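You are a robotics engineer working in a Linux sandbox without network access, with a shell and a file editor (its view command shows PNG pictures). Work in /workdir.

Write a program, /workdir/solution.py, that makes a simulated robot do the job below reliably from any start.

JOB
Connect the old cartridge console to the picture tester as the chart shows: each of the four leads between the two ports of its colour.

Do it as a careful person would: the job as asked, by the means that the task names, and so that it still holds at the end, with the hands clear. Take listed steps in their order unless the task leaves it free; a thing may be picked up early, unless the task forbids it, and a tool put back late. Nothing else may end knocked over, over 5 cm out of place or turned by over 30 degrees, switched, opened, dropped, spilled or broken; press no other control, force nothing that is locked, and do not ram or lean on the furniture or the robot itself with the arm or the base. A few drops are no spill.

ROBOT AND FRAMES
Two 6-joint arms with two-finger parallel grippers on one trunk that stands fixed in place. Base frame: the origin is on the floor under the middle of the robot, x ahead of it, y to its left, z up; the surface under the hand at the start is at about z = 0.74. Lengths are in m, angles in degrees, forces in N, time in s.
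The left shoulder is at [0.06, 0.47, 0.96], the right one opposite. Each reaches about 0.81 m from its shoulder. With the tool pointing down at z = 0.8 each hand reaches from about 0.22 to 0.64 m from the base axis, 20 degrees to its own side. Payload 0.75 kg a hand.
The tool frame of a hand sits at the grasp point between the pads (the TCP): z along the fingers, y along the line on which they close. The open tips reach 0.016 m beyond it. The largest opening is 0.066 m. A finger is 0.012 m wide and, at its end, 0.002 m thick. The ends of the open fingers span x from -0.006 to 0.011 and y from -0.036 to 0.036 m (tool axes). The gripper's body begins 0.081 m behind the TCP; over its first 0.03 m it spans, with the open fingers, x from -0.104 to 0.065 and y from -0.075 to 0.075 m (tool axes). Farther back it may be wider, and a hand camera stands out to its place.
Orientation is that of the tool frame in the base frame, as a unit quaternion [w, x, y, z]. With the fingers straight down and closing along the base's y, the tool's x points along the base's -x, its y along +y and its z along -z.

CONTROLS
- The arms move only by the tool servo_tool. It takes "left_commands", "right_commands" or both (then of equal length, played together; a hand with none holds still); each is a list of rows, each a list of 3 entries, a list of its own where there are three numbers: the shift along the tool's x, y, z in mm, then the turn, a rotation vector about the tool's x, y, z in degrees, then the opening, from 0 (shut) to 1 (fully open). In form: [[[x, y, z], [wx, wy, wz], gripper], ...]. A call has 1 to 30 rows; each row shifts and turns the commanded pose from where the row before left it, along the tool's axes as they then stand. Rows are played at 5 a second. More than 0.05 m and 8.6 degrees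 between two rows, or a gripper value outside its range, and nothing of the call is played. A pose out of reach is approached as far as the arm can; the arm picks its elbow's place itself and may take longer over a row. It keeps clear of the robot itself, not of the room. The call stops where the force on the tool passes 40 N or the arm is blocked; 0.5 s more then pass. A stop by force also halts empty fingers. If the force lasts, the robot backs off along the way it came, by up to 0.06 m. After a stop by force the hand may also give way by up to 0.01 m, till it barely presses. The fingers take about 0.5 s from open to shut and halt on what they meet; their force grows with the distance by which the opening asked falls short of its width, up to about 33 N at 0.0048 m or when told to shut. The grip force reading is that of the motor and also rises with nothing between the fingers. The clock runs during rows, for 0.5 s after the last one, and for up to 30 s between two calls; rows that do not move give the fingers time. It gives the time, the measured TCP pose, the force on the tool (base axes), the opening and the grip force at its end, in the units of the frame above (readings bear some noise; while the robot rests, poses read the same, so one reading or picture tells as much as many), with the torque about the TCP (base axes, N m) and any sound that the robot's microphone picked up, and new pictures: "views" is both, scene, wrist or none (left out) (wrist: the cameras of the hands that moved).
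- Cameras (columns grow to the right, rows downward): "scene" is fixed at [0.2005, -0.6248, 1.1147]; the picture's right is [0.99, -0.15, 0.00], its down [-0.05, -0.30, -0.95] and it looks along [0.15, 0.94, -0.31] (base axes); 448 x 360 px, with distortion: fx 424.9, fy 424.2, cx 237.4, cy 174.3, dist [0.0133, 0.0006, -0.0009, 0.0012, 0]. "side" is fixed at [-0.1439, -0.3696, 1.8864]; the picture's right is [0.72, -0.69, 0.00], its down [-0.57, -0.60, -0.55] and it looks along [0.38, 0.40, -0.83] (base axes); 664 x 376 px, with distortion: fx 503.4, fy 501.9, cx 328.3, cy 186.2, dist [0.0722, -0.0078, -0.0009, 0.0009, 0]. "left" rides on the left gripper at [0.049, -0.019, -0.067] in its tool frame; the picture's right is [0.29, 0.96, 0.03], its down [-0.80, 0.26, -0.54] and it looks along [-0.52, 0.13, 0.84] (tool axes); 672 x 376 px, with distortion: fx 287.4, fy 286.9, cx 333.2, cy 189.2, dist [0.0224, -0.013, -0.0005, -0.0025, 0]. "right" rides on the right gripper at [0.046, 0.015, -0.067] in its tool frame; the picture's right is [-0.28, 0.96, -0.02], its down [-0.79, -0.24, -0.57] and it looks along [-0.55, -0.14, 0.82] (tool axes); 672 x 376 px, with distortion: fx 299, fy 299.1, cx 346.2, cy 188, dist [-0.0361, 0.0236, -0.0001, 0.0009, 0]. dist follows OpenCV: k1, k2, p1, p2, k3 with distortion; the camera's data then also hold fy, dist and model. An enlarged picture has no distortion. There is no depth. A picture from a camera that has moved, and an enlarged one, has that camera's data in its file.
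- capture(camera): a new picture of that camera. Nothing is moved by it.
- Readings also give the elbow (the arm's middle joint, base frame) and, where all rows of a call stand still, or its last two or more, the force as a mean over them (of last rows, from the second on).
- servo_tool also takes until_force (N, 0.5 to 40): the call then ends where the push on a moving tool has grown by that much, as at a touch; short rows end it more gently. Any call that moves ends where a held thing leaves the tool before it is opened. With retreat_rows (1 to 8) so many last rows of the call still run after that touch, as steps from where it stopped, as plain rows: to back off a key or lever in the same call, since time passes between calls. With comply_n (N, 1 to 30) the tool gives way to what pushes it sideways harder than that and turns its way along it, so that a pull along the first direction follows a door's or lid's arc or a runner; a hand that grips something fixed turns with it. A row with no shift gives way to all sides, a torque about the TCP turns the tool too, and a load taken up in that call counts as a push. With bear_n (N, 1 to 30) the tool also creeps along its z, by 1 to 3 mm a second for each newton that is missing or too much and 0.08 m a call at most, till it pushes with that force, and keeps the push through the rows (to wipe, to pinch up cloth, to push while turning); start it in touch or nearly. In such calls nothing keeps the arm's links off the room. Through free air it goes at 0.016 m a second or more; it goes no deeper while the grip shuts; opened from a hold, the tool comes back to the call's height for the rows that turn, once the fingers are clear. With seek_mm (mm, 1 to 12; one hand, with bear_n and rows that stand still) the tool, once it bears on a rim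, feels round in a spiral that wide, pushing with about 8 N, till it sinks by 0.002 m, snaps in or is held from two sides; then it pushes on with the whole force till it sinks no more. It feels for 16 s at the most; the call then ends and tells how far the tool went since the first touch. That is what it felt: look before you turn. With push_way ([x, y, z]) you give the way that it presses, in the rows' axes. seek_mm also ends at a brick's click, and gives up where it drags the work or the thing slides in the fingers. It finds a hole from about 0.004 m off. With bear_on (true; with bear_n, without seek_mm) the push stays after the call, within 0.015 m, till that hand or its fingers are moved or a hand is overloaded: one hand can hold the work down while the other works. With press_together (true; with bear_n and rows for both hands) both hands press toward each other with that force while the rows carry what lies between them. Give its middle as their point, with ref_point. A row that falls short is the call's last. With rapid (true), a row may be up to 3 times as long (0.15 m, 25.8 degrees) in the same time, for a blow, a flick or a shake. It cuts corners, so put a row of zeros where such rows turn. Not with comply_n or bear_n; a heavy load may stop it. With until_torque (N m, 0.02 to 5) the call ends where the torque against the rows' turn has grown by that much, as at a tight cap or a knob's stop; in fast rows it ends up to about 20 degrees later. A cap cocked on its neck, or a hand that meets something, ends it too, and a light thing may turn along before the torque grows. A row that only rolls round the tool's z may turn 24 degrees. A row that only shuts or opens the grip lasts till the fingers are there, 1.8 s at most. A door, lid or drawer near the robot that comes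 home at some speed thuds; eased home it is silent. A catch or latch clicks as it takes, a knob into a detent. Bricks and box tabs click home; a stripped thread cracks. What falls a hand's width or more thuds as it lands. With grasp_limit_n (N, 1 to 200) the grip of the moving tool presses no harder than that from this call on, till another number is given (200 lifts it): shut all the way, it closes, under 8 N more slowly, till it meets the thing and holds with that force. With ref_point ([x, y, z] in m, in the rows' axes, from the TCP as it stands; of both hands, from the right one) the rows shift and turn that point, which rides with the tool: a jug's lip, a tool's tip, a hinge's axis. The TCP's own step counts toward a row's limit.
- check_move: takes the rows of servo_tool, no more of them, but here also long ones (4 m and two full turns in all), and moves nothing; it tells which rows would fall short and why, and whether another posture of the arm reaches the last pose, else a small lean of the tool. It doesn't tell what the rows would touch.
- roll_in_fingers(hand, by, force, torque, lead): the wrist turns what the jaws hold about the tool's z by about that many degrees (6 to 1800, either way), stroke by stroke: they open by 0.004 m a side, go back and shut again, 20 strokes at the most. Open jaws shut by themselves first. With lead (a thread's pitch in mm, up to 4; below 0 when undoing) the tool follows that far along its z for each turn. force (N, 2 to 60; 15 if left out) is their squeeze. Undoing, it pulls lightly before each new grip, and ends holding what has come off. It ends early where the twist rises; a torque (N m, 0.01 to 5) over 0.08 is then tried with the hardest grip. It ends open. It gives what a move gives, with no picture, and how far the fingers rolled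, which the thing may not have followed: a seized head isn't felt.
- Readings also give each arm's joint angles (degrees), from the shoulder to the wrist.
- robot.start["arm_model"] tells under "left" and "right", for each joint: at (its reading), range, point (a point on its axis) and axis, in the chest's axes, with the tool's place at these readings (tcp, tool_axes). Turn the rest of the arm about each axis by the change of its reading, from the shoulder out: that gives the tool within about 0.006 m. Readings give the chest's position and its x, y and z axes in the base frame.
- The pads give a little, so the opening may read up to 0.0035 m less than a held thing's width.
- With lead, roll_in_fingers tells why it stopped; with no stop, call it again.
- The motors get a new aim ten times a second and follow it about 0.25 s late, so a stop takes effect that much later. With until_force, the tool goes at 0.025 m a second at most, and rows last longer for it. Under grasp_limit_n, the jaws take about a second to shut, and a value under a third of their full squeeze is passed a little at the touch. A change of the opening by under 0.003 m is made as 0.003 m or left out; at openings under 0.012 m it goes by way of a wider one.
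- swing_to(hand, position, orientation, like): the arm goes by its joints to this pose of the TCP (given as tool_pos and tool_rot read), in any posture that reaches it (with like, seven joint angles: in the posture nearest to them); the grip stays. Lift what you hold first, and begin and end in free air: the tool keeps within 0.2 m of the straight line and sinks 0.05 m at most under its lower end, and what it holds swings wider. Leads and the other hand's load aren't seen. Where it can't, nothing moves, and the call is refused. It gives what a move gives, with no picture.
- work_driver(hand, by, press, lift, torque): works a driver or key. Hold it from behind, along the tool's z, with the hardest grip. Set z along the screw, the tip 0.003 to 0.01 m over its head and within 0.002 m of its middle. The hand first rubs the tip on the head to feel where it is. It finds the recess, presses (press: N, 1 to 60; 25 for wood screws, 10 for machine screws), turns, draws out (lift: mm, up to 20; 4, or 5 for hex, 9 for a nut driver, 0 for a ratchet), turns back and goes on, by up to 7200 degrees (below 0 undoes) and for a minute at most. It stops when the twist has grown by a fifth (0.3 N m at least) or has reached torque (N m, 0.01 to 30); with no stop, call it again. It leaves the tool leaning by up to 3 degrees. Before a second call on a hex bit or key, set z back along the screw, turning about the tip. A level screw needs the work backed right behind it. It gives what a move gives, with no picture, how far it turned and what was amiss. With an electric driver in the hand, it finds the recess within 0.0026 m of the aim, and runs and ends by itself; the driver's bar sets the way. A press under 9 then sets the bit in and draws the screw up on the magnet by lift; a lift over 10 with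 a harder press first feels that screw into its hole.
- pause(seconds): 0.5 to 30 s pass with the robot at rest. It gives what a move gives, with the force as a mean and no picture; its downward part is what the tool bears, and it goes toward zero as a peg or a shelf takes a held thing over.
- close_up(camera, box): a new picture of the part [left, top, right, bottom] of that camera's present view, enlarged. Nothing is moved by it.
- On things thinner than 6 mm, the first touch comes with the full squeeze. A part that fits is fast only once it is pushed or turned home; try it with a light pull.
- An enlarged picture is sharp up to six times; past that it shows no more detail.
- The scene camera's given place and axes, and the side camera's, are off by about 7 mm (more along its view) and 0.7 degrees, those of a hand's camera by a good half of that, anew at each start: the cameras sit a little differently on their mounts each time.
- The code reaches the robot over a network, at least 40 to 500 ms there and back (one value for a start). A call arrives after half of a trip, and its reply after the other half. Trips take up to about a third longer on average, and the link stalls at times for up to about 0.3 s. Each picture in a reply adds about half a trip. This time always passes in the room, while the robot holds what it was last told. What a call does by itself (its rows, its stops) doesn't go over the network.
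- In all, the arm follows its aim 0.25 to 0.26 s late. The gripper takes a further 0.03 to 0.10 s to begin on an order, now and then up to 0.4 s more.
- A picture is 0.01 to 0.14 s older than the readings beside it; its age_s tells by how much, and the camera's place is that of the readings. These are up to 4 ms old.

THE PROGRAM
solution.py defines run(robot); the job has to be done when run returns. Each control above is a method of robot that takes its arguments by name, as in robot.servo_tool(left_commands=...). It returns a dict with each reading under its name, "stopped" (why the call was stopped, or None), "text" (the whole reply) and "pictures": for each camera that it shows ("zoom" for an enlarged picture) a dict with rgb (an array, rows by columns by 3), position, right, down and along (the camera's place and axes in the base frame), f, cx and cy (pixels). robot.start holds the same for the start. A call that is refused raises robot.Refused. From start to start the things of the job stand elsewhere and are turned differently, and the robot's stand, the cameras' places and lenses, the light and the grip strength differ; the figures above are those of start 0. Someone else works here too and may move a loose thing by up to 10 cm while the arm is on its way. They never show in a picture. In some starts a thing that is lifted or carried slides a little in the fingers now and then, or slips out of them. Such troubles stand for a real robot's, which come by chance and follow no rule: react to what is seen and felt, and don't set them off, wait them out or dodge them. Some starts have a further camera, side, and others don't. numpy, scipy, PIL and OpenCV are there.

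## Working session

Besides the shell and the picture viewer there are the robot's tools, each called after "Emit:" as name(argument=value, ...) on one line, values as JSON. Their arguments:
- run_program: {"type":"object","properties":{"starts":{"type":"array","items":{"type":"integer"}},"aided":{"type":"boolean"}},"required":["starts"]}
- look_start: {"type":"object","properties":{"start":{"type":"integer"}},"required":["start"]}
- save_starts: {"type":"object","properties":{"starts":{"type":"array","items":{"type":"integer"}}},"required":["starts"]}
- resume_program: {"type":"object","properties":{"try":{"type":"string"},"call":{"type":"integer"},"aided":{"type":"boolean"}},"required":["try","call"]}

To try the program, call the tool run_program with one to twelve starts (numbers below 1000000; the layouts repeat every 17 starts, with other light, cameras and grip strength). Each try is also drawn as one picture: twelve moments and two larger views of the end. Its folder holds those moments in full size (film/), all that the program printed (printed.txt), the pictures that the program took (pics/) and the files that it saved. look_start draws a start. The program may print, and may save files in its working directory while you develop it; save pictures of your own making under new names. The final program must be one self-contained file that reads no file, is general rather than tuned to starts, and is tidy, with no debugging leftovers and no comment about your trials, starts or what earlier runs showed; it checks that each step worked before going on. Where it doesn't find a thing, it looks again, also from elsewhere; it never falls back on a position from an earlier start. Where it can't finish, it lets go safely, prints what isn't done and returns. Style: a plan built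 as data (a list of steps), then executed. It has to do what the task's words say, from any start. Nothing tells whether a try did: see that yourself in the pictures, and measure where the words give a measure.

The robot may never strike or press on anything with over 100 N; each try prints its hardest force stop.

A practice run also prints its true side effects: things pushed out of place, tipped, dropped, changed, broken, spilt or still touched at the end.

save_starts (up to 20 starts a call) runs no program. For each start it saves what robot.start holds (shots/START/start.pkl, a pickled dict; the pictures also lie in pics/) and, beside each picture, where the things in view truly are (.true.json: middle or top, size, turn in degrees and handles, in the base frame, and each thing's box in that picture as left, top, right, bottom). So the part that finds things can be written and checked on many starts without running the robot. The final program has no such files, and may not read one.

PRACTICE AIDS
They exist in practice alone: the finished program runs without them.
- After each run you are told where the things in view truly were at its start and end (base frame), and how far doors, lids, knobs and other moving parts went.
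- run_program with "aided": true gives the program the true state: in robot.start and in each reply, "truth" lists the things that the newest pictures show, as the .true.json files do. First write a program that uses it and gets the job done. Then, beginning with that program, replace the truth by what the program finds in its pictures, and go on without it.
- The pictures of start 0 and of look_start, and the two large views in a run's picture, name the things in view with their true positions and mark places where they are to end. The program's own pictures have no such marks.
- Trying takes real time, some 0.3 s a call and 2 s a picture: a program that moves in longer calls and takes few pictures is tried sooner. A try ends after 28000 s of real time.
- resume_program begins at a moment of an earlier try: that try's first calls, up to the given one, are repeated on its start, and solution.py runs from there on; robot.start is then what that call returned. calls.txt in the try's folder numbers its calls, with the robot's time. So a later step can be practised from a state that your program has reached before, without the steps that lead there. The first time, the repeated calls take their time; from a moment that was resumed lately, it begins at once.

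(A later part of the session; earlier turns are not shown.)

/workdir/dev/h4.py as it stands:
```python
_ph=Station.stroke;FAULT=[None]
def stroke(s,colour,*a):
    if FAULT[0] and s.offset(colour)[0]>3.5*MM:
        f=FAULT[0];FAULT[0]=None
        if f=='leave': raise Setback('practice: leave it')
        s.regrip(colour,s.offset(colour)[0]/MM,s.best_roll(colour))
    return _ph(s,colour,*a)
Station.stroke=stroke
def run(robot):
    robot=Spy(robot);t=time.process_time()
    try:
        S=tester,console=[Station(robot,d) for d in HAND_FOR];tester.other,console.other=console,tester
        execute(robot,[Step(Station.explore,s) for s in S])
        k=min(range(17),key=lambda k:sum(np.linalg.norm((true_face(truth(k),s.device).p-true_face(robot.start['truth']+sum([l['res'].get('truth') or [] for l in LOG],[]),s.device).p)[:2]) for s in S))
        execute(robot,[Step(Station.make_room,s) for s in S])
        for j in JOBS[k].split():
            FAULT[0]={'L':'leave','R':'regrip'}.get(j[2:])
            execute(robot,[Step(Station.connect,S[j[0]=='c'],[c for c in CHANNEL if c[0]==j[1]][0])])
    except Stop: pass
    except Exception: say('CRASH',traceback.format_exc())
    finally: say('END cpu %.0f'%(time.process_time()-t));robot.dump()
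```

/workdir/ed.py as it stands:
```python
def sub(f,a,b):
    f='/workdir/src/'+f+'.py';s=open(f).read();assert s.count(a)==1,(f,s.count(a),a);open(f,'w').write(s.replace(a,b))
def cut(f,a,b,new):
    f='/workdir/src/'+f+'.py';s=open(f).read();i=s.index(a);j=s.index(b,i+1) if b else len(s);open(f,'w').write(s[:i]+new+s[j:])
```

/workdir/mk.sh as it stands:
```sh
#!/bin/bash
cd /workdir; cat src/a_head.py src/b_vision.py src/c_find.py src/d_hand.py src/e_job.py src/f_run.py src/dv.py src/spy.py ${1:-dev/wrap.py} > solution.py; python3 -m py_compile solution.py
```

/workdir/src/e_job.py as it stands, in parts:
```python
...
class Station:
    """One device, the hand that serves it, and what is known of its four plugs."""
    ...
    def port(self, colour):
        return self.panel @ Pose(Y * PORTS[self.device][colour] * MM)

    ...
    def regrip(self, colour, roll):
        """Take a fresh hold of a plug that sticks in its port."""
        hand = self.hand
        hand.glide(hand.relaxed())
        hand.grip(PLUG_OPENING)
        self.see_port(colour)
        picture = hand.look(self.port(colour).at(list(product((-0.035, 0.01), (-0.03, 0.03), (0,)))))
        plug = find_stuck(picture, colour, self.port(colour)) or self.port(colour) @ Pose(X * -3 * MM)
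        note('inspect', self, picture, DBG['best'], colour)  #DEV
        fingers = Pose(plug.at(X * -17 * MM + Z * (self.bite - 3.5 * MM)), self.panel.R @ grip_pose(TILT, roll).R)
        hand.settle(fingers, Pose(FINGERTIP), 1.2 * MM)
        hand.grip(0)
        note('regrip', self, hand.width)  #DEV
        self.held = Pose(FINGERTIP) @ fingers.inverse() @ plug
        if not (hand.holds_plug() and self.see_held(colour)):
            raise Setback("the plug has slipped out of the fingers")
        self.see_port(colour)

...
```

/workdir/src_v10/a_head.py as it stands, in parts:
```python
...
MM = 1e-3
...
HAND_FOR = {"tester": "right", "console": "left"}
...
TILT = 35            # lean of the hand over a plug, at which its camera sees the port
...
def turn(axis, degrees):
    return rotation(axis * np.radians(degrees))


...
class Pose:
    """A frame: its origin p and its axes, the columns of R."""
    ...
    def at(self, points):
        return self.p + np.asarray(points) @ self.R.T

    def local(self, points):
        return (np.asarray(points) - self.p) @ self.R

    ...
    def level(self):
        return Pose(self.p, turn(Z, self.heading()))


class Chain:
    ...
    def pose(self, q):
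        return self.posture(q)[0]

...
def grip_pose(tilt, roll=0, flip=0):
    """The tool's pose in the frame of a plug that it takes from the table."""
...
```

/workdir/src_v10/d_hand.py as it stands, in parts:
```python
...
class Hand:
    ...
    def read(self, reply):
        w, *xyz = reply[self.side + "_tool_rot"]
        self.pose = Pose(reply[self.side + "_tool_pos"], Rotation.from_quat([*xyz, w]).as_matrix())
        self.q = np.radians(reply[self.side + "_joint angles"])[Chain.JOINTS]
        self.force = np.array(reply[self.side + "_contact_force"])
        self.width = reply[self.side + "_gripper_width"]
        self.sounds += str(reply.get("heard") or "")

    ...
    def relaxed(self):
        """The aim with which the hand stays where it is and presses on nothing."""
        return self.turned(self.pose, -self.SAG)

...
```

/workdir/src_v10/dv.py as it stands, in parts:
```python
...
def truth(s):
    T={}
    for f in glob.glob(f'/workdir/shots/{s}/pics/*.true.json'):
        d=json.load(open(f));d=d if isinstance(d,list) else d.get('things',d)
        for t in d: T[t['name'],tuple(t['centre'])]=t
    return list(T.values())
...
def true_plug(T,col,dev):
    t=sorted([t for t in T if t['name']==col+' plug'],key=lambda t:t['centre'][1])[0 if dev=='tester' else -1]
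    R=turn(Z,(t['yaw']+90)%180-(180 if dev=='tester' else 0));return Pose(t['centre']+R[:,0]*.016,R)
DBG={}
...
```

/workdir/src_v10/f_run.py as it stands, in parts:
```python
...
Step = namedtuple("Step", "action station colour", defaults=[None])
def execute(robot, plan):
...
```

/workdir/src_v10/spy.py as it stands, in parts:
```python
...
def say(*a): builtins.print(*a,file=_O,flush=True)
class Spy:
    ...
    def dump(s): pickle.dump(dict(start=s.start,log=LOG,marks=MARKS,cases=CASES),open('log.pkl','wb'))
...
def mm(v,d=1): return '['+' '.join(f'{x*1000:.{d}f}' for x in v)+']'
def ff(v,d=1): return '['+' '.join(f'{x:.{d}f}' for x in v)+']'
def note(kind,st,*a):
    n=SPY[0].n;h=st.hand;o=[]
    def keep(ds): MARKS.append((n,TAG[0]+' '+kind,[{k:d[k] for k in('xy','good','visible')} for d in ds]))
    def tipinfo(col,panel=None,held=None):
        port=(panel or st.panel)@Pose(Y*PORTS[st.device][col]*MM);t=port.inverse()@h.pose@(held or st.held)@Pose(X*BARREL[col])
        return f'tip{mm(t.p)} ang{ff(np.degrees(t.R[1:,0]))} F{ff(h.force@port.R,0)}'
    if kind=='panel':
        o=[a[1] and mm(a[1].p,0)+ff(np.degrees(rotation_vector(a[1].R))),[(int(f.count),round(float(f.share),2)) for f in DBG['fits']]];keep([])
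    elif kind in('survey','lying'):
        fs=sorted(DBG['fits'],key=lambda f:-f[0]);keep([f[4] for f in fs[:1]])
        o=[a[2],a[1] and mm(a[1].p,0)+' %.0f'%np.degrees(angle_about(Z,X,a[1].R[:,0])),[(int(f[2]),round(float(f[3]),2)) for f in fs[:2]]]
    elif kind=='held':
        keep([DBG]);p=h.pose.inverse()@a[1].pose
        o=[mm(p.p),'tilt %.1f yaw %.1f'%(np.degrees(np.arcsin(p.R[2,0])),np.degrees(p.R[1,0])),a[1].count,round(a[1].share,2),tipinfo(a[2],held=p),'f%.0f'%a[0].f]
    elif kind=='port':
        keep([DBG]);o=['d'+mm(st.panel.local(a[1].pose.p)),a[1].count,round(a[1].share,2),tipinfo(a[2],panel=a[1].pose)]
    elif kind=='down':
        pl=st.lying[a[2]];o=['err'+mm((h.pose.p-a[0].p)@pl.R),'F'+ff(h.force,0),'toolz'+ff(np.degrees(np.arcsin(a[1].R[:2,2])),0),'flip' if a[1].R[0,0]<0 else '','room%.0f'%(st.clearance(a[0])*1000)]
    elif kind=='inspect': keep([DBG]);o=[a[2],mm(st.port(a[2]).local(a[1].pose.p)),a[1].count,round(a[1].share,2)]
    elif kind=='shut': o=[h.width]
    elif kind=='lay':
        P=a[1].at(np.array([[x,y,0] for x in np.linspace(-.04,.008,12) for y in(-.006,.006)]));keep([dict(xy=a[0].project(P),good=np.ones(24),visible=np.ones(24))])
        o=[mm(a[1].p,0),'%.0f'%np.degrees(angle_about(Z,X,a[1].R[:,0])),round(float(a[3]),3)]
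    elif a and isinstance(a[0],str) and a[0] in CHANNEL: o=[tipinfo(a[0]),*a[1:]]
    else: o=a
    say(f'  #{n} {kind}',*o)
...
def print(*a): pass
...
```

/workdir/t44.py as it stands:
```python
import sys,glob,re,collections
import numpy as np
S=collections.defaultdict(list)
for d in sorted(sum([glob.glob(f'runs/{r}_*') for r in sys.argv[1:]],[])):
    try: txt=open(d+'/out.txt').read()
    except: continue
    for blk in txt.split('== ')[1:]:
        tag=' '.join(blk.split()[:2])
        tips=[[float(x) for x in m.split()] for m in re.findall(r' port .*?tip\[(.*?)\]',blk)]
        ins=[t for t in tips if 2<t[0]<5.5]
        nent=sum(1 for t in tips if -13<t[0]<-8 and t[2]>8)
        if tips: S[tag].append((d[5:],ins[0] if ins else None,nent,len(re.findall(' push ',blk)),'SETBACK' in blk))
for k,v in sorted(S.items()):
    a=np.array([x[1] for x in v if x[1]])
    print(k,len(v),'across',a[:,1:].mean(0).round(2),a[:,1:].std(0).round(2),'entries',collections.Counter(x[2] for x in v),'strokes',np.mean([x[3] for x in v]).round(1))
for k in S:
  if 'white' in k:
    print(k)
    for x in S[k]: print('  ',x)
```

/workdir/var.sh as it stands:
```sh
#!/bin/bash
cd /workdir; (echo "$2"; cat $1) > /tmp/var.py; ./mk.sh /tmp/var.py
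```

```bash
cd /workdir && cat > /tmp/e.py <<'E'
from ed import *
sub('e_job','''        note('inspect', self, picture, DBG['best'], colour)  #DEV
        fingers''','''        note('inspect', self, picture, DBG['best'], colour)  #DEV
        plug = plug @ Pose(R=turn(X, roll))
        fingers''')
sub('spy',"o=[a[2],mm(st.port(a[2]).local(a[1].pose.p)),","o=[a[2],mm(st.port(a[2]).local(a[1].pose.p)),ff(np.degrees((st.panel.R.T@a[1].pose.R)[1:,0])),'bite %.1f'%(st.bite/MM),")
E
PYTHONPATH=/workdir python /tmp/e.py; sed -i 's/s.regrip(colour,s.offset(colour)\[0\]\/MM,/s.regrip(colour,/' dev/h4.py
cat > dev/h9.py <<'E'
def run(robot):
    robot=Spy(robot);now=robot.start
    try:
        robot.start=pickle.load(open(f'/workdir/runs/065_start{START}/log.pkl','rb'))['start']
        S=tester,console=[Station(robot,d) for d in HAND_FOR];tester.other,console.other=console,tester
        for s in S: s.hand.read(now);s.hand.aim=s.hand.relaxed();s.plugged=set(IN[s.device].split());s.seated=set(s.plugged)
        execute(robot,[Step(Station.explore,s) for s in S])
        s=S[DEV=='console'];s.carried=COL;s.bite=BITE;s.grips[COL]=grip_pose(TILT);s.lying[COL]=true_plug(truth(START%17),COL,DEV).level()
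        execute(robot,[Step(Station.inspect,s),Step(Station.connect,s,COL),Step(Station.inspect,s)])
    except Stop: pass
    except Exception: say('CRASH',traceback.format_exc())
    finally: say('END');robot.dump()
E
./var.sh dev/h9.py "START=8507;DEV='console';COL='red';BITE=.003;IN=dict(tester='white yellow black red',console='white yellow black')"; tail -3 runs/064_start8507/calls.txt
```

```text
1007 1339.2 s swing_to
1008 1340.6 s swing_to
1009 1342.0 s swing_to
```

Emit:
resume_program(try="064_start8507", call=1009)

```text
start 8507: the program ran to its end; ended at 1479 s after 65 calls; force stops 0; side effects: none; picture: runs/066_start8507/film.png
truly, at the start (base frame, m): red lead middle [0.271, 0.061, 0.74]; red plug middle [0.259, 0.344, 0.743], turned 2.0 degrees; red plug middle [0.283, -0.221, 0.743], turned 2.0 degrees; black lead middle [0.37, -0.059, 0.74]; black plug middle [0.317, 0.218, 0.743], turned 11.0 degrees; black plug middle [0.422, -0.336, 0.743], turned 7.0 degrees; yellow lead middle [0.411, 0.067, 0.743]; yellow plug middle [0.444, 0.345, 0.743], turned 173.0 degrees; yellow plug middle [0.363, -0.209, 0.743], turned -9.0 degrees; white lead middle [0.401, 0.005, 0.74]; white plug middle [0.368, 0.285, 0.743], turned 8.0 degrees; white plug middle [0.444, -0.274, 0.743], turned 8.0 degrees; old cartridge console middle [0.51, 0.162, 0.783], turned -87.0 degrees; picture tester middle [0.498, -0.113, 0.778], turned -87.0 degrees; wiring chart middle [0.706, 0.009, 0.868], turned -87.0 degrees
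truly, at the end (base frame, m): red lead middle [0.314, 0.035, 0.755]; red plug middle [0.447, 0.107, 0.774], turned -92.0 degrees; red plug middle [0.432, -0.086, 0.772], turned 93.0 degrees; black lead middle [0.382, 0.001, 0.749]; black plug middle [0.446, 0.239, 0.772], turned -85.0 degrees; black plug middle [0.437, -0.185, 0.772], turned 91.0 degrees; yellow lead middle [0.379, 0.059, 0.749]; yellow plug middle [0.446, 0.182, 0.772], turned 88.0 degrees; yellow plug middle [0.434, -0.13, 0.772], turned -82.0 degrees; white lead middle [0.365, -0.005, 0.753]; white plug middle [0.447, 0.144, 0.772], turned 95.0 degrees; white plug middle [0.43, -0.049, 0.772], turned 95.0 degrees; old cartridge console middle [0.511, 0.172, 0.783], turned -89.0 degrees; picture tester middle [0.498, -0.113, 0.778], turned -87.0 degrees; wiring chart middle [0.706, 0.009, 0.868], turned -87.0 degrees
```

```bash
cd /workdir && cat runs/066_start8507/out.txt | cut -c1-170
```

```text
== tester explore t=0
  #5 panel [456 -100 766][1.9 -0.1 3.6] [(255, 0.87), (254, 0.87), (254, 0.87), (255, 0.87), (67, 0.24)]
  #7 panel [452 -106 765][1.9 0.2 3.3] [(275, 0.94), (275, 0.94), (275, 0.94), (275, 0.94), (275, 0.94)]
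== console explore t=1356
  #15 panel [492 183 775][0.6 -1.6 2.2] [(227, 0.78), (227, 0.78), (227, 0.78), (160, 0.55), (46, 0.16)]
  #17 panel [483 184 769][1.4 -1.6 2.2] [(242, 0.83), (242, 0.83), (242, 0.83), (242, 0.83), (243, 0.84)]
== console inspect t=1382
  #19 panel [490 180 775][0.8 -2.5 2.0] [(232, 0.8), (232, 0.8), (232, 0.8), (104, 0.53), (233, 0.8)]
  #21 panel [483 183 769][1.2 -1.3 2.2] [(245, 0.84), (245, 0.84), (245, 0.84), (245, 0.84), (245, 0.84)]
  inspect {'white', 'red', 'black', 'yellow'}
== console red t=1397
  #27 panel [469 191 769][1.9 0.7 2.1] [(186, 0.83), (185, 0.83), (178, 0.69), (149, 0.55), (186, 0.83)]
  #29 port d[1.1 -1.8 0.4] 50 0.96 tip[-21.8 2.8 33.9] ang[0.1 -1.4] F[0 -1 1]
  #32 port d[0.0 -1.6 2.0] 50 1.0 tip[-10.4 0.1 11.6] ang[-0.3 -1.1] F[-2 3 1]
  #35 port d[-0.3 0.7 -0.5] 75 0.77 tip[-9.4 -1.4 13.2] ang[-0.4 -1.2] F[0 -1 -1]
  #36 inspect red [1.4 0.7 -0.2] [4.4 -28.9] bite 3.0 56 0.86
  #42 regrip 0.0099
  #43 held [7.8 0.2 31.4] tilt 69.0 yaw -1.6 53 0.9 tip[0.5 -1.2 -1.3] ang[1.6 -32.3] F[-2 2 0] f1328
  #44 port d[-0.9 -0.8 -0.1] 71 0.96 tip[1.3 -0.3 -1.0] ang[1.4 -32.5] F[-2 2 0]
  #46 push 0 tip[1.7 -1.4 -5.4] ang[1.4 -32.4] F[-9 9 7] []
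  #47 held [9.9 0.1 29.2] tilt 60.8 yaw -1.0 54 0.89 tip[2.8 -1.3 -1.4] ang[1.0 -25.2] F[-9 9 7] f1357
  #48 port d[0.4 -0.8 0.5] 70 0.97 tip[2.1 -0.4 -1.7] ang[0.7 -25.4] F[-9 9 7]
  #50 push 1 tip[3.7 -1.3 -8.4] ang[0.3 -25.6] F[-6 6 3] []
  #51 held [13.2 0.2 24.6] tilt 45.3 yaw -0.6 59 0.98 tip[4.6 -1.3 -0.7] ang[0.1 -11.0] F[-6 6 3] f1204
  #52 port d[0.2 -0.9 0.5] 67 1.0 tip[3.9 -0.4 -1.0] ang[-0.3 -11.1] F[-6 6 3]
   #54 EVENT servo_tool snap None
  #54 push 2 tip[6.9 0.2 -3.9] ang[-0.9 -11.1] F[-1 3 1] []
  #54 seated tip[6.9 0.2 -3.9] ang[-0.9 -11.1] F[-1 3 1] []
== console inspect t=1460
  #62 panel [491 179 775][0.1 0.6 1.6] [(244, 0.84), (244, 0.84), (244, 0.84), (215, 0.74), (244, 0.84)]
  #64 panel [484 183 769][1.2 0.0 2.3] [(276, 0.95), (276, 0.95), (276, 0.95), (276, 0.95), (276, 0.95)]
  inspect {'white', 'red', 'black', 'yellow'}
END
```

```bash
cd /workdir && ./var.sh dev/h4.py "JOBS={9:'trR',7:'crR cwL',10:'twR tbL',3:'tr tyR',12:'cr cbR'}"; python -c "print([(n,n%17) for n in (3409,17009,8507,680010,60013,80)])"
```

```text
[(3409, 9), (17009, 9), (8507, 7), (680010, 10), (60013, 3), (80, 12)]
```

Emit:
run_program(starts=[3409,17009,8507,680010,60013,80], aided=true)

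```text
start 3409: the program ran to its end; ended at 207 s after 169 calls; force stops 0; side effects: none; picture: runs/067_start3409/film.png
truly, at the start (base frame, m): red lead middle [0.222, -0.048, 0.733]; red plug middle [0.254, 0.234, 0.736], turned -6.0 degrees; red plug middle [0.19, -0.33, 0.736], turned -7.0 degrees; black lead middle [0.275, -0.036, 0.733]; black plug middle [0.302, 0.247, 0.736], turned -5.0 degrees; black plug middle [0.248, -0.319, 0.736], turned -6.0 degrees; yellow lead middle [0.307, -0.032, 0.733]; yellow plug middle [0.334, 0.25, 0.736], turned -5.0 degrees; yellow plug middle [0.282, -0.315, 0.736], turned -5.0 degrees; white lead middle [0.368, -0.094, 0.733]; white plug middle [0.386, 0.189, 0.736], turned -4.0 degrees; white plug middle [0.351, -0.377, 0.736], turned -4.0 degrees; old cartridge console middle [0.467, 0.111, 0.777], turned -95.0 degrees; picture tester middle [0.434, -0.165, 0.773], turned -95.0 degrees; wiring chart middle [0.643, -0.063, 0.867], turned -95.0 degrees
truly, at the end (base frame, m): red lead middle [0.299, -0.07, 0.74]; red plug middle [0.255, 0.177, 0.736], turned 6.0 degrees; red plug middle [0.395, -0.128, 0.767], turned 76.0 degrees; black lead middle [0.275, -0.036, 0.733]; black plug middle [0.302, 0.247, 0.736], turned -5.0 degrees; black plug middle [0.248, -0.319, 0.736], turned -6.0 degrees; yellow lead middle [0.307, -0.032, 0.733]; yellow plug middle [0.334, 0.25, 0.736], turned -5.0 degrees; yellow plug middle [0.282, -0.315, 0.736], turned -4.0 degrees; white lead middle [0.368, -0.094, 0.733]; white plug middle [0.386, 0.189, 0.736], turned -4.0 degrees; white plug middle [0.351, -0.377, 0.736], turned -4.0 degrees; picture tester middle [0.46, -0.167, 0.773], turned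 -97.0 degrees; old cartridge console middle [0.467, 0.111, 0.777], turned -95.0 degrees; wiring chart middle [0.643, -0.063, 0.867], turned -95.0 degrees

start 17009: the program ran to its end; ended at 307 s after 209 calls; force stops 0; side effects: none; picture: runs/067_start17009/film.png
truly, at the start (base frame, m): red lead middle [0.222, -0.048, 0.733]; red plug middle [0.254, 0.234, 0.736], turned -6.0 degrees; red plug middle [0.19, -0.33, 0.736], turned -6.0 degrees; black lead middle [0.275, -0.036, 0.733]; black plug middle [0.302, 0.247, 0.736], turned -5.0 degrees; black plug middle [0.248, -0.319, 0.736], turned -6.0 degrees; yellow lead middle [0.307, -0.032, 0.733]; yellow plug middle [0.334, 0.251, 0.736], turned -5.0 degrees; yellow plug middle [0.282, -0.315, 0.736], turned -5.0 degrees; white lead middle [0.368, -0.094, 0.733]; white plug middle [0.386, 0.189, 0.736], turned -4.0 degrees; white plug middle [0.351, -0.377, 0.736], turned -4.0 degrees; old cartridge console middle [0.467, 0.111, 0.777], turned -95.0 degrees; picture tester middle [0.434, -0.165, 0.773], turned -95.0 degrees; wiring chart middle [0.643, -0.063, 0.867], turned -95.0 degrees
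truly, at the end (base frame, m): red lead middle [0.297, -0.07, 0.74]; red plug middle [0.263, 0.162, 0.736], turned -176.0 degrees; red plug middle [0.401, -0.128, 0.766], turned 85.0 degrees; black lead middle [0.275, -0.036, 0.733]; black plug middle [0.302, 0.247, 0.736], turned -5.0 degrees; black plug middle [0.248, -0.319, 0.736], turned -6.0 degrees; yellow lead middle [0.307, -0.032, 0.733]; yellow plug middle [0.334, 0.251, 0.736], turned -5.0 degrees; yellow plug middle [0.282, -0.315, 0.736], turned -5.0 degrees; white lead middle [0.368, -0.094, 0.733]; white plug middle [0.386, 0.189, 0.736], turned -4.0 degrees; white plug middle [0.351, -0.377, 0.736], turned -4.0 degrees; picture tester middle [0.465, -0.168, 0.773], turned -97.0 degrees; wiring chart middle [0.643, -0.063, 0.867], turned -95.0 degrees; old cartridge console middle [0.467, 0.111, 0.777], turned -95.0 degrees
truly, parts that move: light switch rocker turns from -7 (shut) to 7 (open) degrees: 7 at the start, 7 to 7 on the way, 7 at the end

start 8507: the program ran to its end; ended at 225 s after 168 calls; force stops 0; side effects: none; picture: runs/067_start8507/film.png
truly, at the start (base frame, m): red lead middle [0.271, 0.061, 0.74]; red plug middle [0.259, 0.344, 0.743], turned 2.0 degrees; red plug middle [0.283, -0.221, 0.743], turned 2.0 degrees; black lead middle [0.37, -0.059, 0.74]; black plug middle [0.317, 0.218, 0.743], turned 11.0 degrees; black plug middle [0.422, -0.336, 0.743], turned 7.0 degrees; yellow lead middle [0.411, 0.067, 0.743]; yellow plug middle [0.444, 0.345, 0.743], turned 173.0 degrees; yellow plug middle [0.363, -0.209, 0.743], turned -9.0 degrees; white lead middle [0.401, 0.005, 0.74]; white plug middle [0.368, 0.285, 0.743], turned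 8.0 degrees; white plug middle [0.444, -0.274, 0.743], turned 8.0 degrees; old cartridge console middle [0.51, 0.162, 0.783], turned -87.0 degrees; picture tester middle [0.498, -0.113, 0.778], turned -87.0 degrees; wiring chart middle [0.706, 0.009, 0.868], turned -87.0 degrees
truly, at the end (base frame, m): red lead middle [0.299, 0.037, 0.745]; red plug middle [0.444, 0.098, 0.773], turned -95.0 degrees; red plug middle [0.282, -0.205, 0.743], turned 2.0 degrees; black lead middle [0.37, -0.059, 0.74]; black plug middle [0.317, 0.218, 0.743], turned 11.0 degrees; black plug middle [0.422, -0.336, 0.743], turned 7.0 degrees; yellow lead middle [0.411, 0.067, 0.743]; yellow plug middle [0.444, 0.345, 0.743], turned 173.0 degrees; yellow plug middle [0.363, -0.209, 0.743], turned -9.0 degrees; white lead middle [0.397, 0.004, 0.748]; white plug middle [0.443, 0.136, 0.772], turned -87.0 degrees; white plug middle [0.433, -0.259, 0.743], turned -172.0 degrees; old cartridge console middle [0.507, 0.164, 0.783], turned -89.0 degrees; picture tester middle [0.498, -0.113, 0.778], turned -87.0 degrees; wiring chart middle [0.706, 0.009, 0.868], turned -87.0 degrees; carton leaflet middle [0.569, 0.014, 0.519], turned 3.0 degrees

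start 680010: the program ran to its end; ended at 315 s after 252 calls; force stops 0; side effects: none; picture: runs/067_start680010/film.png
truly, at the start (base frame, m): red lead middle [0.34, 0.16, 0.736]; red plug middle [0.399, 0.436, 0.739], turned -14.0 degrees; red plug middle [0.28, -0.115, 0.739], turned -6.0 degrees; black lead middle [0.339, 0.089, 0.739]; black plug middle [0.344, 0.37, 0.739], turned -4.0 degrees; black plug middle [0.297, -0.187, 0.739], turned 166.0 degrees; yellow lead middle [0.364, 0.086, 0.736]; yellow plug middle [0.393, 0.368, 0.739], turned -7.0 degrees; yellow plug middle [0.337, -0.197, 0.739], turned -5.0 degrees; white lead middle [0.401, 0.065, 0.736]; white plug middle [0.428, 0.348, 0.739], turned -5.0 degrees; white plug middle [0.374, -0.217, 0.739], turned -5.0 degrees; picture tester middle [0.485, -0.048, 0.776], turned -97.0 degrees; old cartridge console middle [0.519, 0.241, 0.78], turned -89.0 degrees; wiring chart middle [0.694, 0.074, 0.861], turned -92.0 degrees
truly, at the end (base frame, m): red lead middle [0.34, 0.16, 0.736]; red plug middle [0.399, 0.436, 0.739], turned -15.0 degrees; red plug middle [0.28, -0.115, 0.739], turned -8.0 degrees; black lead middle [0.321, 0.085, 0.743]; black plug middle [0.339, 0.36, 0.739], turned -5.0 degrees; black plug middle [0.41, -0.114, 0.77], turned -93.0 degrees; yellow lead middle [0.364, 0.086, 0.736]; yellow plug middle [0.393, 0.368, 0.739], turned -7.0 degrees; yellow plug middle [0.337, -0.197, 0.739], turned -6.0 degrees; white lead middle [0.399, 0.057, 0.741]; white plug middle [0.424, 0.281, 0.739], turned 172.0 degrees; white plug middle [0.422, 0.027, 0.769], turned 164.0 degrees; picture tester middle [0.484, -0.049, 0.776], turned -95.0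 degrees; wiring chart middle [0.694, 0.074, 0.861], turned -92.0 degrees; old cartridge console middle [0.519, 0.241, 0.78], turned -89.0 degrees
truly, parts that move: light switch rocker turns from -7 (shut) to 7 (open) degrees: 7 at the start, 7 to 7 on the way, 7 at the end

start 60013: the program ran to its end; ended at 314 s after 260 calls; force stops 0; side effects: none; picture: runs/067_start60013/film.png
truly, at the start (base frame, m): red lead middle [0.238, -0.036, 0.745]; red plug middle [0.256, 0.247, 0.748], turned -4.0 degrees; red plug middle [0.221, -0.318, 0.748], turned -4.0 degrees; black lead middle [0.288, -0.028, 0.745]; black plug middle [0.299, 0.255, 0.748], turned -2.0 degrees; black plug middle [0.278, -0.312, 0.748], turned -2.0 degrees; yellow lead middle [0.333, -0.107, 0.745]; yellow plug middle [0.312, 0.175, 0.748], turned 5.0 degrees; yellow plug middle [0.358, -0.389, 0.748], turned 4.0 degrees; white lead middle [0.371, -0.007, 0.745]; white plug middle [0.387, 0.272, 0.748], turned -6.0 degrees; white plug middle [0.33, -0.28, 0.748], turned -25.0 degrees; old cartridge console middle [0.458, 0.051, 0.787], turned -92.0 degrees; picture tester middle [0.445, -0.195, 0.783], turned -83.0 degrees; wiring chart middle [0.642, -0.02, 0.884], turned -93.0 degrees; light switch rocker middle [0.722, -0.496, 1.195], turned to 7.0 degrees (shut -7.0, open 7.0)
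truly, at the end (base frame, m): red lead middle [0.283, -0.081, 0.751]; red plug middle [0.261, 0.17, 0.748], turned -180.0 degrees; red plug middle [0.38, -0.173, 0.777], turned 95.0 degrees; black lead middle [0.288, -0.028, 0.745]; black plug middle [0.299, 0.255, 0.748], turned -2.0 degrees; black plug middle [0.278, -0.312, 0.748], turned -2.0 degrees; yellow lead middle [0.32, -0.11, 0.757]; yellow plug middle [0.309, 0.148, 0.748], turned 5.0 degrees; yellow plug middle [0.385, -0.216, 0.777], turned 91.0 degrees; white lead middle [0.354, -0.007, 0.748]; white plug middle [0.387, 0.272, 0.748], turned -6.0 degrees; white plug middle [0.323, -0.284, 0.748], turned -3.0 degrees; picture tester middle [0.449, -0.195, 0.783], turned -83.0 degrees; old cartridge console middle [0.458, 0.051, 0.787], turned -92.0 degrees; wiring chart middle [0.642, -0.02, 0.884], turned -93.0 degrees
truly, parts that move: light switch rocker turns from -7 (shut) to 7 (open) degrees: 7 at the start, 7 to 7 on the way, 7 at the end

start 80: the program ran to its end; ended at 245 s after 183 calls; force stops 0; side effects: none; picture: runs/067_start80/film.png
truly, at the start (base frame, m): red lead middle [0.266, 0.068, 0.748]; red plug middle [0.247, 0.351, 0.751], turned 4.0 degrees; red plug middle [0.285, -0.214, 0.751], turned 4.0 degrees; black lead middle [0.299, 0.102, 0.748]; black plug middle [0.284, 0.385, 0.751], turned 3.0 degrees; black plug middle [0.315, -0.182, 0.751], turned 3.0 degrees; yellow lead middle [0.382, -0.013, 0.748]; yellow plug middle [0.343, 0.267, 0.751], turned 8.0 degrees; yellow plug middle [0.422, -0.293, 0.751], turned 8.0 degrees; white lead middle [0.428, 0.07, 0.748]; white plug middle [0.415, 0.353, 0.751], turned 0.0 degrees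; white plug middle [0.442, -0.213, 0.751], turned 3.0 degrees; old cartridge console middle [0.485, 0.204, 0.79], turned -81.0 degrees; picture tester middle [0.506, -0.038, 0.786], turned -86.0 degrees; wiring chart middle [0.691, 0.082, 0.889], turned -87.0 degrees
truly, at the end (base frame, m): red lead middle [0.323, 0.075, 0.755]; red plug middle [0.43, 0.132, 0.781], turned -88.0 degrees; red plug middle [0.293, -0.151, 0.751], turned -1.0 degrees; black lead middle [0.301, 0.104, 0.754]; black plug middle [0.41, 0.264, 0.781], turned -90.0 degrees; black plug middle [0.314, -0.164, 0.751], turned 2.0 degrees; yellow lead middle [0.382, -0.013, 0.748]; yellow plug middle [0.343, 0.267, 0.751], turned 8.0 degrees; yellow plug middle [0.422, -0.293, 0.751], turned 8.0 degrees; white lead middle [0.428, 0.07, 0.748]; white plug middle [0.415, 0.353, 0.751], turned 0.0 degrees; white plug middle [0.442, -0.213, 0.751], turned 3.0 degrees; old cartridge console middle [0.486, 0.206, 0.79], turned -81.0 degrees; picture tester middle [0.506, -0.038, 0.786], turned -86.0 degrees; wiring chart middle [0.691, 0.082, 0.889], turned -87.0 degrees
```

```bash
cd /workdir && for s in 3409 17009 8507 680010 60013 80; do echo "#### $s"; grep -A1 -E "^== \w+ (red|white|black|yellow)|SETBACK|CRASH|lay |down|inspect|regrip|seated|stopped|short by" runs/067_start$s/out.txt | grep -v -E "^--|survey|sink|panel|^== \w+ (explore|make)" | cut -c1-135; done; python t44.py 067 2>&1 | tail -20
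```

```text
#### 3409
== tester red t=79
   #62 EVENT ('the arm woul', 'short by 0.003')
   #63 EVENT ('the arm woul', 'short by 0.004')
   #64 EVENT ('the arm woul', 'short by 0.004')
   #65 EVENT ('the arm woul', 'short by 0.004')
   #66 EVENT ('the arm woul', 'short by 0.004')
   #67 EVENT ('the arm woul', 'short by 0.003')
   #68 EVENT ('the arm woul', 'short by 0.004')
   #69 EVENT ('the arm woul', 'short by 0.004')
   #70 EVENT ('the arm woul', 'short by 0.004')
   #71 EVENT ('the arm woul', 'short by 0.004')
   #72 EVENT ('the arm woul', 'short by 0.004')
   #73 EVENT ('the arm woul', 'short by 0.003')
   #74 EVENT ('the arm woul', 'short by 0.004')
   #75 EVENT ('the arm woul', 'short by 0.004')
   #76 EVENT ('the arm woul', 'short by 0.004')
   #77 EVENT ('the arm woul', 'short by 0.004')
   #78 EVENT ('the arm woul', 'short by 0.003')
   #79 EVENT ('the arm woul', 'short by 0.004')
   #80 EVENT ('the arm woul', 'short by 0.003')
   #81 EVENT ('the arm woul', 'short by 0.004')
   #82 EVENT ('the arm woul', 'short by 0.004')
  #88 down err[0.0 3.0 3.9] F[2 -2 10] toolz[0 -29]  room5
  #89 shut 0.0102
  #91 lay [322 -369 738] -80 0.003
  #121 down err[1.2 0.4 -0.7] F[-4 0 10] toolz[35 -0]  room22
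  #122 shut 0.0099
  #155 inspect red [6.3 0.0 -0.2] [1.3 0.2] bite -2.7 64 0.98
  #161 regrip 0.0099
  #162 held [19.8 -0.1 19.7] tilt 35.3 yaw 0.1 65 1.0 tip[6.7 0.1 -0.1] ang[0.2 -0.8] F[2 4 0] f886
  #164 seated tip[7.3 -0.0 0.2] ang[0.6 -1.0] F[-2 2 3] ([0.46, -0.167, 0.773], -97.0, 0)
END cpu 52
#### 17009
== tester red t=174
   #121 EVENT ('the arm woul', 'short by 0.003')
  #127 down err[0.1 2.3 3.9] F[1 -2 13] toolz[0 -29]  room4
  #128 shut 0.0104
  #130 lay [282 -385 737] -100 0.0
  #159 down err[-0.1 -0.4 -0.1] F[-3 1 8] toolz[35 -0]  room42
  #160 shut 0.0099
  #195 inspect red [4.0 0.0 -0.3] [0.6 3.4] bite -2.8 65 1.0
  #198 regrip 0.0098
  #199 held [16.8 0.5 18.7] tilt 34.2 yaw -0.8 61 1.0 tip[3.4 0.1 -0.1] ang[0.7 0.4] F[0 1 1] f902
  #204 seated tip[7.1 0.1 -0.7] ang[0.2 0.8] F[-3 2 4] ([0.465, -0.168, 0.773], -97.0, 0)
END cpu 83
#### 8507
== console red t=37
  #38 down err[0.3 -1.2 5.6] F[-0 -1 16] toolz[35 7]  room26
  #39 shut 0.0095
  #81 inspect red [3.5 -0.1 -0.4] [-0.1 -2.5] bite 4.0 65 1.0
  #87 regrip 0.0095
  #88 held [15.1 1.0 29.2] tilt 36.0 yaw 0.3 65 1.0 tip[6.2 -0.8 -1.3] ang[-0.4 -1.7] F[1 -3 -0] f992
  #96 seated tip[6.7 0.2 -2.4] ang[0.6 -5.9] F[-4 0 4] ([0.509, 0.163, 0.783], -87.0, 0)
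== console white t=142
  #125 down err[0.0 1.6 6.3] F[-4 2 11] toolz[35 -11]  room16
  #126 shut 0.0097
  #163 seated tip[6.4 1.2 -4.6] ang[-1.5 -4.0] F[-3 -2 2] ([0.507, 0.164, 0.783], -89.0, 0)
END cpu 57
#### 680010
== tester white t=35
  #42 down err[0.3 0.3 0.3] F[-4 -4 14] toolz[0 -0]  room37
  #43 shut 0.0098
  #44 lay [332 -255 740] -100 -0.0
  #85 down err[-0.3 3.6 5.2] F[-4 -3 11] toolz[35 11]  room17
  #86 shut 0.0098
  #142 inspect white [9.2 0.1 0.1] [-2.7 3.8] bite 1.8 50 0.77
  #148 regrip 0.0102
  #149 held [16.6 -0.5 22.6] tilt 41.4 yaw -1.1 65 1.0 tip[8.1 2.4 2.9] ang[5.4 0.6] F[-1 -1 2] f971
  #154 seated tip[4.8 -1.4 -0.2] ang[-0.2 4.2] F[1 3 -4] ([0.484, -0.049, 0.776], -95.0, 0)
== tester black t=198
  #179 down err[-0.0 0.3 1.3] F[-2 -2 12] toolz[35 -0]  room33
  #180 shut 0.0098
  #210 SETBACK practice: leave it
  inspect {'black', 'white'}
== tester black t=271
  #238 inspect black [3.6 0.1 -0.2] [0.1 8.9] bite -0.7 48 0.74
  #241 regrip 0.0098
  #242 held [19.2 -0.1 18.7] tilt 28.6 yaw 1.5 65 1.0 tip[4.9 -1.0 -0.2] ang[-2.3 5.6] F[0 0 -0] f914
  #247 seated tip[8.3 -0.2 2.0] ang[2.0 3.9] F[-1 0 -6] ([0.484, -0.049, 0.776], -95.0, 0)
END cpu 75
#### 60013
== tester red t=81
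  #70 down err[0.5 0.6 8.2] F[-3 -2 11] toolz[0 -29]  room18
  #71 shut 0.01
  #72 lay [259 -373 746] -100 0.0
  #105 down err[-0.8 -2.4 6.3] F[1 2 14] toolz[35 -7]  room23
  #106 shut 0.0095
  #142 seated tip[7.6 -0.6 -0.9] ang[0.6 -0.5] F[-3 2 -5] ([0.448, -0.195, 0.783], -83.0, 0)
== tester yellow t=192
  #172 down err[0.3 -4.4 5.1] F[-5 -1 13] toolz[0 -0]  room29
  #173 shut 0.0095
  #174 lay [310 -393 744] -80 0.0
  #201 down err[0.3 0.1 6.3] F[-2 0 8] toolz[35 -0]  room30
  #202 shut 0.0095
  #246 inspect yellow [4.7 0.1 -0.2] [-0.1 4.0] bite 2.2 65 1.0
  #249 regrip 0.0095
  #250 held [15.6 -0.8 22.5] tilt 36.1 yaw 0.6 64 1.0 tip[4.1 0.9 -0.1] ang[-0.5 -0.1] F[2 2 -1] f939
  #255 seated tip[6.6 0.6 -0.7] ang[0.1 -1.1] F[-2 0 0] ([0.449, -0.195, 0.783], -83.0, 0)
END cpu 68
#### 80
== console red t=37
  #38 down err[1.1 0.4 7.3] F[4 1 14] toolz[15 28]  room40
  #39 shut 0.01
  #40 lay [296 398 749] 100 0.0
  #77 down err[0.6 -4.3 7.1] F[-2 0 12] toolz[35 -0]  room33
  #78 shut 0.0096
  #114 seated tip[7.2 0.4 0.5] ang[-1.2 -0.1] F[-6 -2 -5] ([0.485, 0.205, 0.79], -81.0, 0)
== console black t=161
  #134 down err[0.6 -1.4 6.4] F[0 -0 15] toolz[35 7]  room33
  #135 shut 0.0096
  #167 inspect black [6.5 0.0 -0.2] [1.0 2.2] bite 4.0 61 0.94
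  #172 regrip 0.0096
  #173 held [15.6 1.5 26.8] tilt 38.1 yaw 0.6 64 0.98 tip[8.4 -1.6 -1.4] ang[-0.2 -4.4] F[-2 2 1] f984
  #178 seated tip[8.2 -0.2 -1.7] ang[-0.7 -3.3] F[-0 -0 2] ([0.486, 0.206, 0.79], -81.0, 0)
END cpu 55
Traceback (most recent call last):
  File "/workdir/t44.py", line 15, in <module>
    print(k,len(v),'across',a[:,1:].mean(0).round(2),a[:,1:].std(0).round(2),'entries',collections.Counter(x[2] for x in v),'strokes',np.mean([x[3] for x in v]).round(1))
                            ~^^^^^^
IndexError: too many indices for array: array is 1-dimensional, but 2 were indexed
```

```bash
cd /workdir && grep -A62 "== tester red" runs/067_start3409/out.txt | grep -v EVENT | cut -c1-100 | head -42;  grep -A16 "== tester red" runs/067_start17009/out.txt | cut -c1-100; python - <<'E'
import pickle,numpy as np,glob
exec(''.join(open('/workdir/src/'+f+'.py').read() for f in 'a_head'.split()))
for d,ns in (('067_start3409',(61,62,63,70,82,83,87,88,89,90)),('067_start17009',(120,121,126,127,128)),('065_start3409',(84,162,168,169,856,863,871,895))):
  D=pickle.load(open(f'runs/{d}/log.pkl','rb'))
  for n in ns:
    r=D['log'][n-1]['res'];w,*v=r['right_tool_rot'];P=Pose(r['right_tool_pos'],Rotation.from_quat([*v,w]).as_matrix())
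    pts=P.at(MM*np.array([[0,76,-67],[0,38,-45],[0,60,-81]]))
    print(d,n,'short' in r['text'],(P.p/MM).round(1),'slant %.1f'%np.degrees(np.arcsin(P.R[2,1])),(pts[:,[0,2]]/MM).round(0).tolist(),r['right_joint angles'][3])
E
```

```text
== tester red t=79
  #50 survey red [194 -347 743] -97 [(65, 0.78), (33, 0.54)]
  #54 lying red [187 -346 735] -96 [(64, 0.8)]
  #57 lying red [188 -345 738] -96 [(60, 0.78)]
     sink [4.4 0.0 7.1] [1 1 1]
     sink [3.8 -0.6 6.2] [4 -1 8]
     sink [3.8 -0.6 6.2] [3 -0 7]
     sink [3.8 -0.6 6.2] [3 -0 7]
     sink [3.8 -0.6 6.2] [2 -0 7]
     sink [3.8 -0.6 6.2] [2 -0 7]
     sink [3.8 -0.6 6.2] [3 -0 6]
     sink [3.8 -0.6 6.2] [2 0 8]
     sink [3.8 -0.6 6.2] [2 -1 7]
     sink [3.8 -0.6 6.2] [2 -1 7]
     sink [3.8 -0.6 6.2] [3 -0 7]
     sink [3.8 -0.6 6.2] [3 0 7]
     sink [3.8 -0.6 6.2] [3 -1 8]
     sink [3.8 -0.6 6.2] [3 -0 8]
     sink [3.8 -0.6 6.2] [3 -1 7]
     sink [3.8 -0.6 6.2] [2 0 7]
     sink [3.8 -0.6 6.2] [3 0 8]
     sink [3.8 -0.6 6.2] [3 -1 7]
     sink [3.8 -0.6 6.2] [2 0 7]
     sink [3.8 -0.6 6.2] [3 -0 7]
     sink [3.8 -0.6 6.2] [3 -1 7]
     sink [3.8 -0.6 6.2] [2 -0 8]
     sink [3.8 -0.6 6.2] [3 1 9]
  fingers 1 1
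     sink [-1.1 -0.1 -0.5] [-1 0 1]
     sink [-0.4 0.0 -2.2] [3 -2 10]
  #88 down err[0.0 3.0 3.9] F[2 -2 10] toolz[0 -29]  room5
  #89 shut 0.0102
  #91 lay [322 -369 738] -80 0.003
     sink [-0.0 0.1 9.7] [0 0 1]
     sink [-0.4 0.5 5.8] [1 -0 1]
     sink [-1.7 0.4 3.9] [-4 -2 8]
     sink [-1.4 0.4 3.6] [-7 -2 18]
  #106 survey red [322 -373 739] -78 [(65, 1.0), (32, 0.76)]
  #109 lying red [321 -370 736] -78 [(63, 1.0)]
  #111 lying red [321 -369 737] -77 [(63, 1.0)]
     sink [-0.3 0.4 11.3] [0 -1 2]
     sink [0.9 0.4 9.5] [0 1 2]
== tester red t=174
  #109 survey red [193 -346 745] -98 [(65, 0.82), (34, 0.56)]
  #113 lying red [187 -346 736] -97 [(64, 0.8)]
  #116 lying red [188 -345 737] -97 [(61, 0.73)]
     sink [5.8 -0.5 8.7] [1 0 1]
     sink [4.7 -0.9 6.4] [3 -1 10]
   #121 EVENT ('the arm woul', 'short by 0.003')
     sink [4.7 -0.9 6.4] [5 -1 9]
  fingers 1 1
     sink [-1.1 0.1 -0.2] [-1 -0 2]
     sink [-1.2 -0.0 -2.5] [0 -2 11]
  #127 down err[0.1 2.3 3.9] F[1 -2 13] toolz[0 -29]  room4
  #128 shut 0.0104
  #130 lay [282 -385 737] -100 0.0
     sink [0.2 0.1 9.5] [0 -0 1]
     sink [-0.4 -0.5 5.7] [0 -0 0]
     sink [-1.1 -0.8 3.7] [-0 -1 6]
067_start3409 61 False [ 198.8 -328.2  752.4] slant 28.9 [[165.0, 848.0], [187.0, 810.0], [185.0, 852.0]] 138.0
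067_start3409 62 True [ 198.8 -328.2  752.4] slant 28.9 [[165.0, 848.0], [187.0, 810.0], [185.0, 852.0]] 138.0
067_start3409 63 True [ 198.8 -328.2  752.4] slant 28.9 [[165.0, 848.0], [187.0, 810.0], [185.0, 852.0]] 138.0
067_start3409 70 True [ 198.8 -328.2  752.4] slant 28.9 [[165.0, 848.0], [187.0, 810.0], [185.0, 852.0]] 138.0
067_start3409 82 True [ 198.8 -328.2  752.4] slant 28.9 [[165.0, 848.0], [187.0, 810.0], [185.0, 852.0]] 138.0
067_start3409 83 False [ 198.2 -328.1  752.9] slant 29.1 [[165.0, 848.0], [187.0, 811.0], [185.0, 853.0]] 138.0
067_start3409 87 False [ 198.  -328.   750.2] slant 28.6 [[164.0, 845.0], [186.0, 808.0], [184.0, 850.0]] 138.3
067_start3409 88 False [ 198.  -328.   750.1] slant 28.6 [[164.0, 845.0], [186.0, 808.0], [184.0, 850.0]] 138.3
067_start3409 89 False [ 196.8 -327.8  750. ] slant 28.9 [[163.0, 845.0], [185.0, 808.0], [183.0, 850.0]] 138.4
067_start3409 90 False [ 215.  -328.3  749.8] slant 30.2 [[183.0, 846.0], [205.0, 808.0], [204.0, 850.0]] 133.9
067_start17009 120 False [ 199.6 -328.8  752.5] slant 29.0 [[166.0, 848.0], [188.0, 810.0], [187.0, 852.0]] 138.0
067_start17009 121 True [ 199.6 -328.8  752.5] slant 29.0 [[166.0, 848.0], [188.0, 810.0], [187.0, 852.0]] 138.0
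067_start17009 126 False [ 197.2 -328.3  750. ] slant 29.0 [[163.0, 845.0], [186.0, 808.0], [184.0, 850.0]] 138.4
067_start17009 127 False [ 197.2 -328.3  750. ] slant 29.0 [[163.0, 845.0], [186.0, 808.0], [184.0, 850.0]] 138.4
067_start17009 128 False [ 197.3 -328.2  749.9] slant 28.9 [[164.0, 845.0], [186.0, 808.0], [184.0, 850.0]] 138.3
065_start3409 84 False [ 197.9 -326.9  750.4] slant 36.2 [[176.0, 849.0], [194.0, 809.0], [197.0, 851.0]] 133.9
065_start3409 162 True [ 196.8 -329.2  753.1] slant 35.9 [[175.0, 852.0], [192.0, 812.0], [196.0, 854.0]] 135.3
065_start3409 168 False [ 192.4 -328.7  749.6] slant 36.2 [[171.0, 849.0], [188.0, 808.0], [192.0, 850.0]] 135.7
065_start3409 169 True [ 188.  -327.8  751.1] slant 36.7 [[168.0, 850.0], [185.0, 810.0], [189.0, 852.0]] 135.9
065_start3409 856 True [ 202.5 -318.9  776.6] slant 37.2 [[184.0, 876.0], [200.0, 835.0], [204.0, 877.0]] 133.6
065_start3409 863 True [ 197.9 -305.4  753.9] slant 35.6 [[176.0, 853.0], [193.0, 813.0], [196.0, 855.0]] 133.9
065_start3409 871 True [ 188.  -305.1  754.6] slant 37.3 [[169.0, 854.0], [185.0, 813.0], [190.0, 855.0]] 134.6
065_start3409 895 True [ 201.9 -310.3  780.2] slant 36.8 [[185.0, 877.0], [200.0, 838.0], [206.0, 878.0]] 126.1
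```

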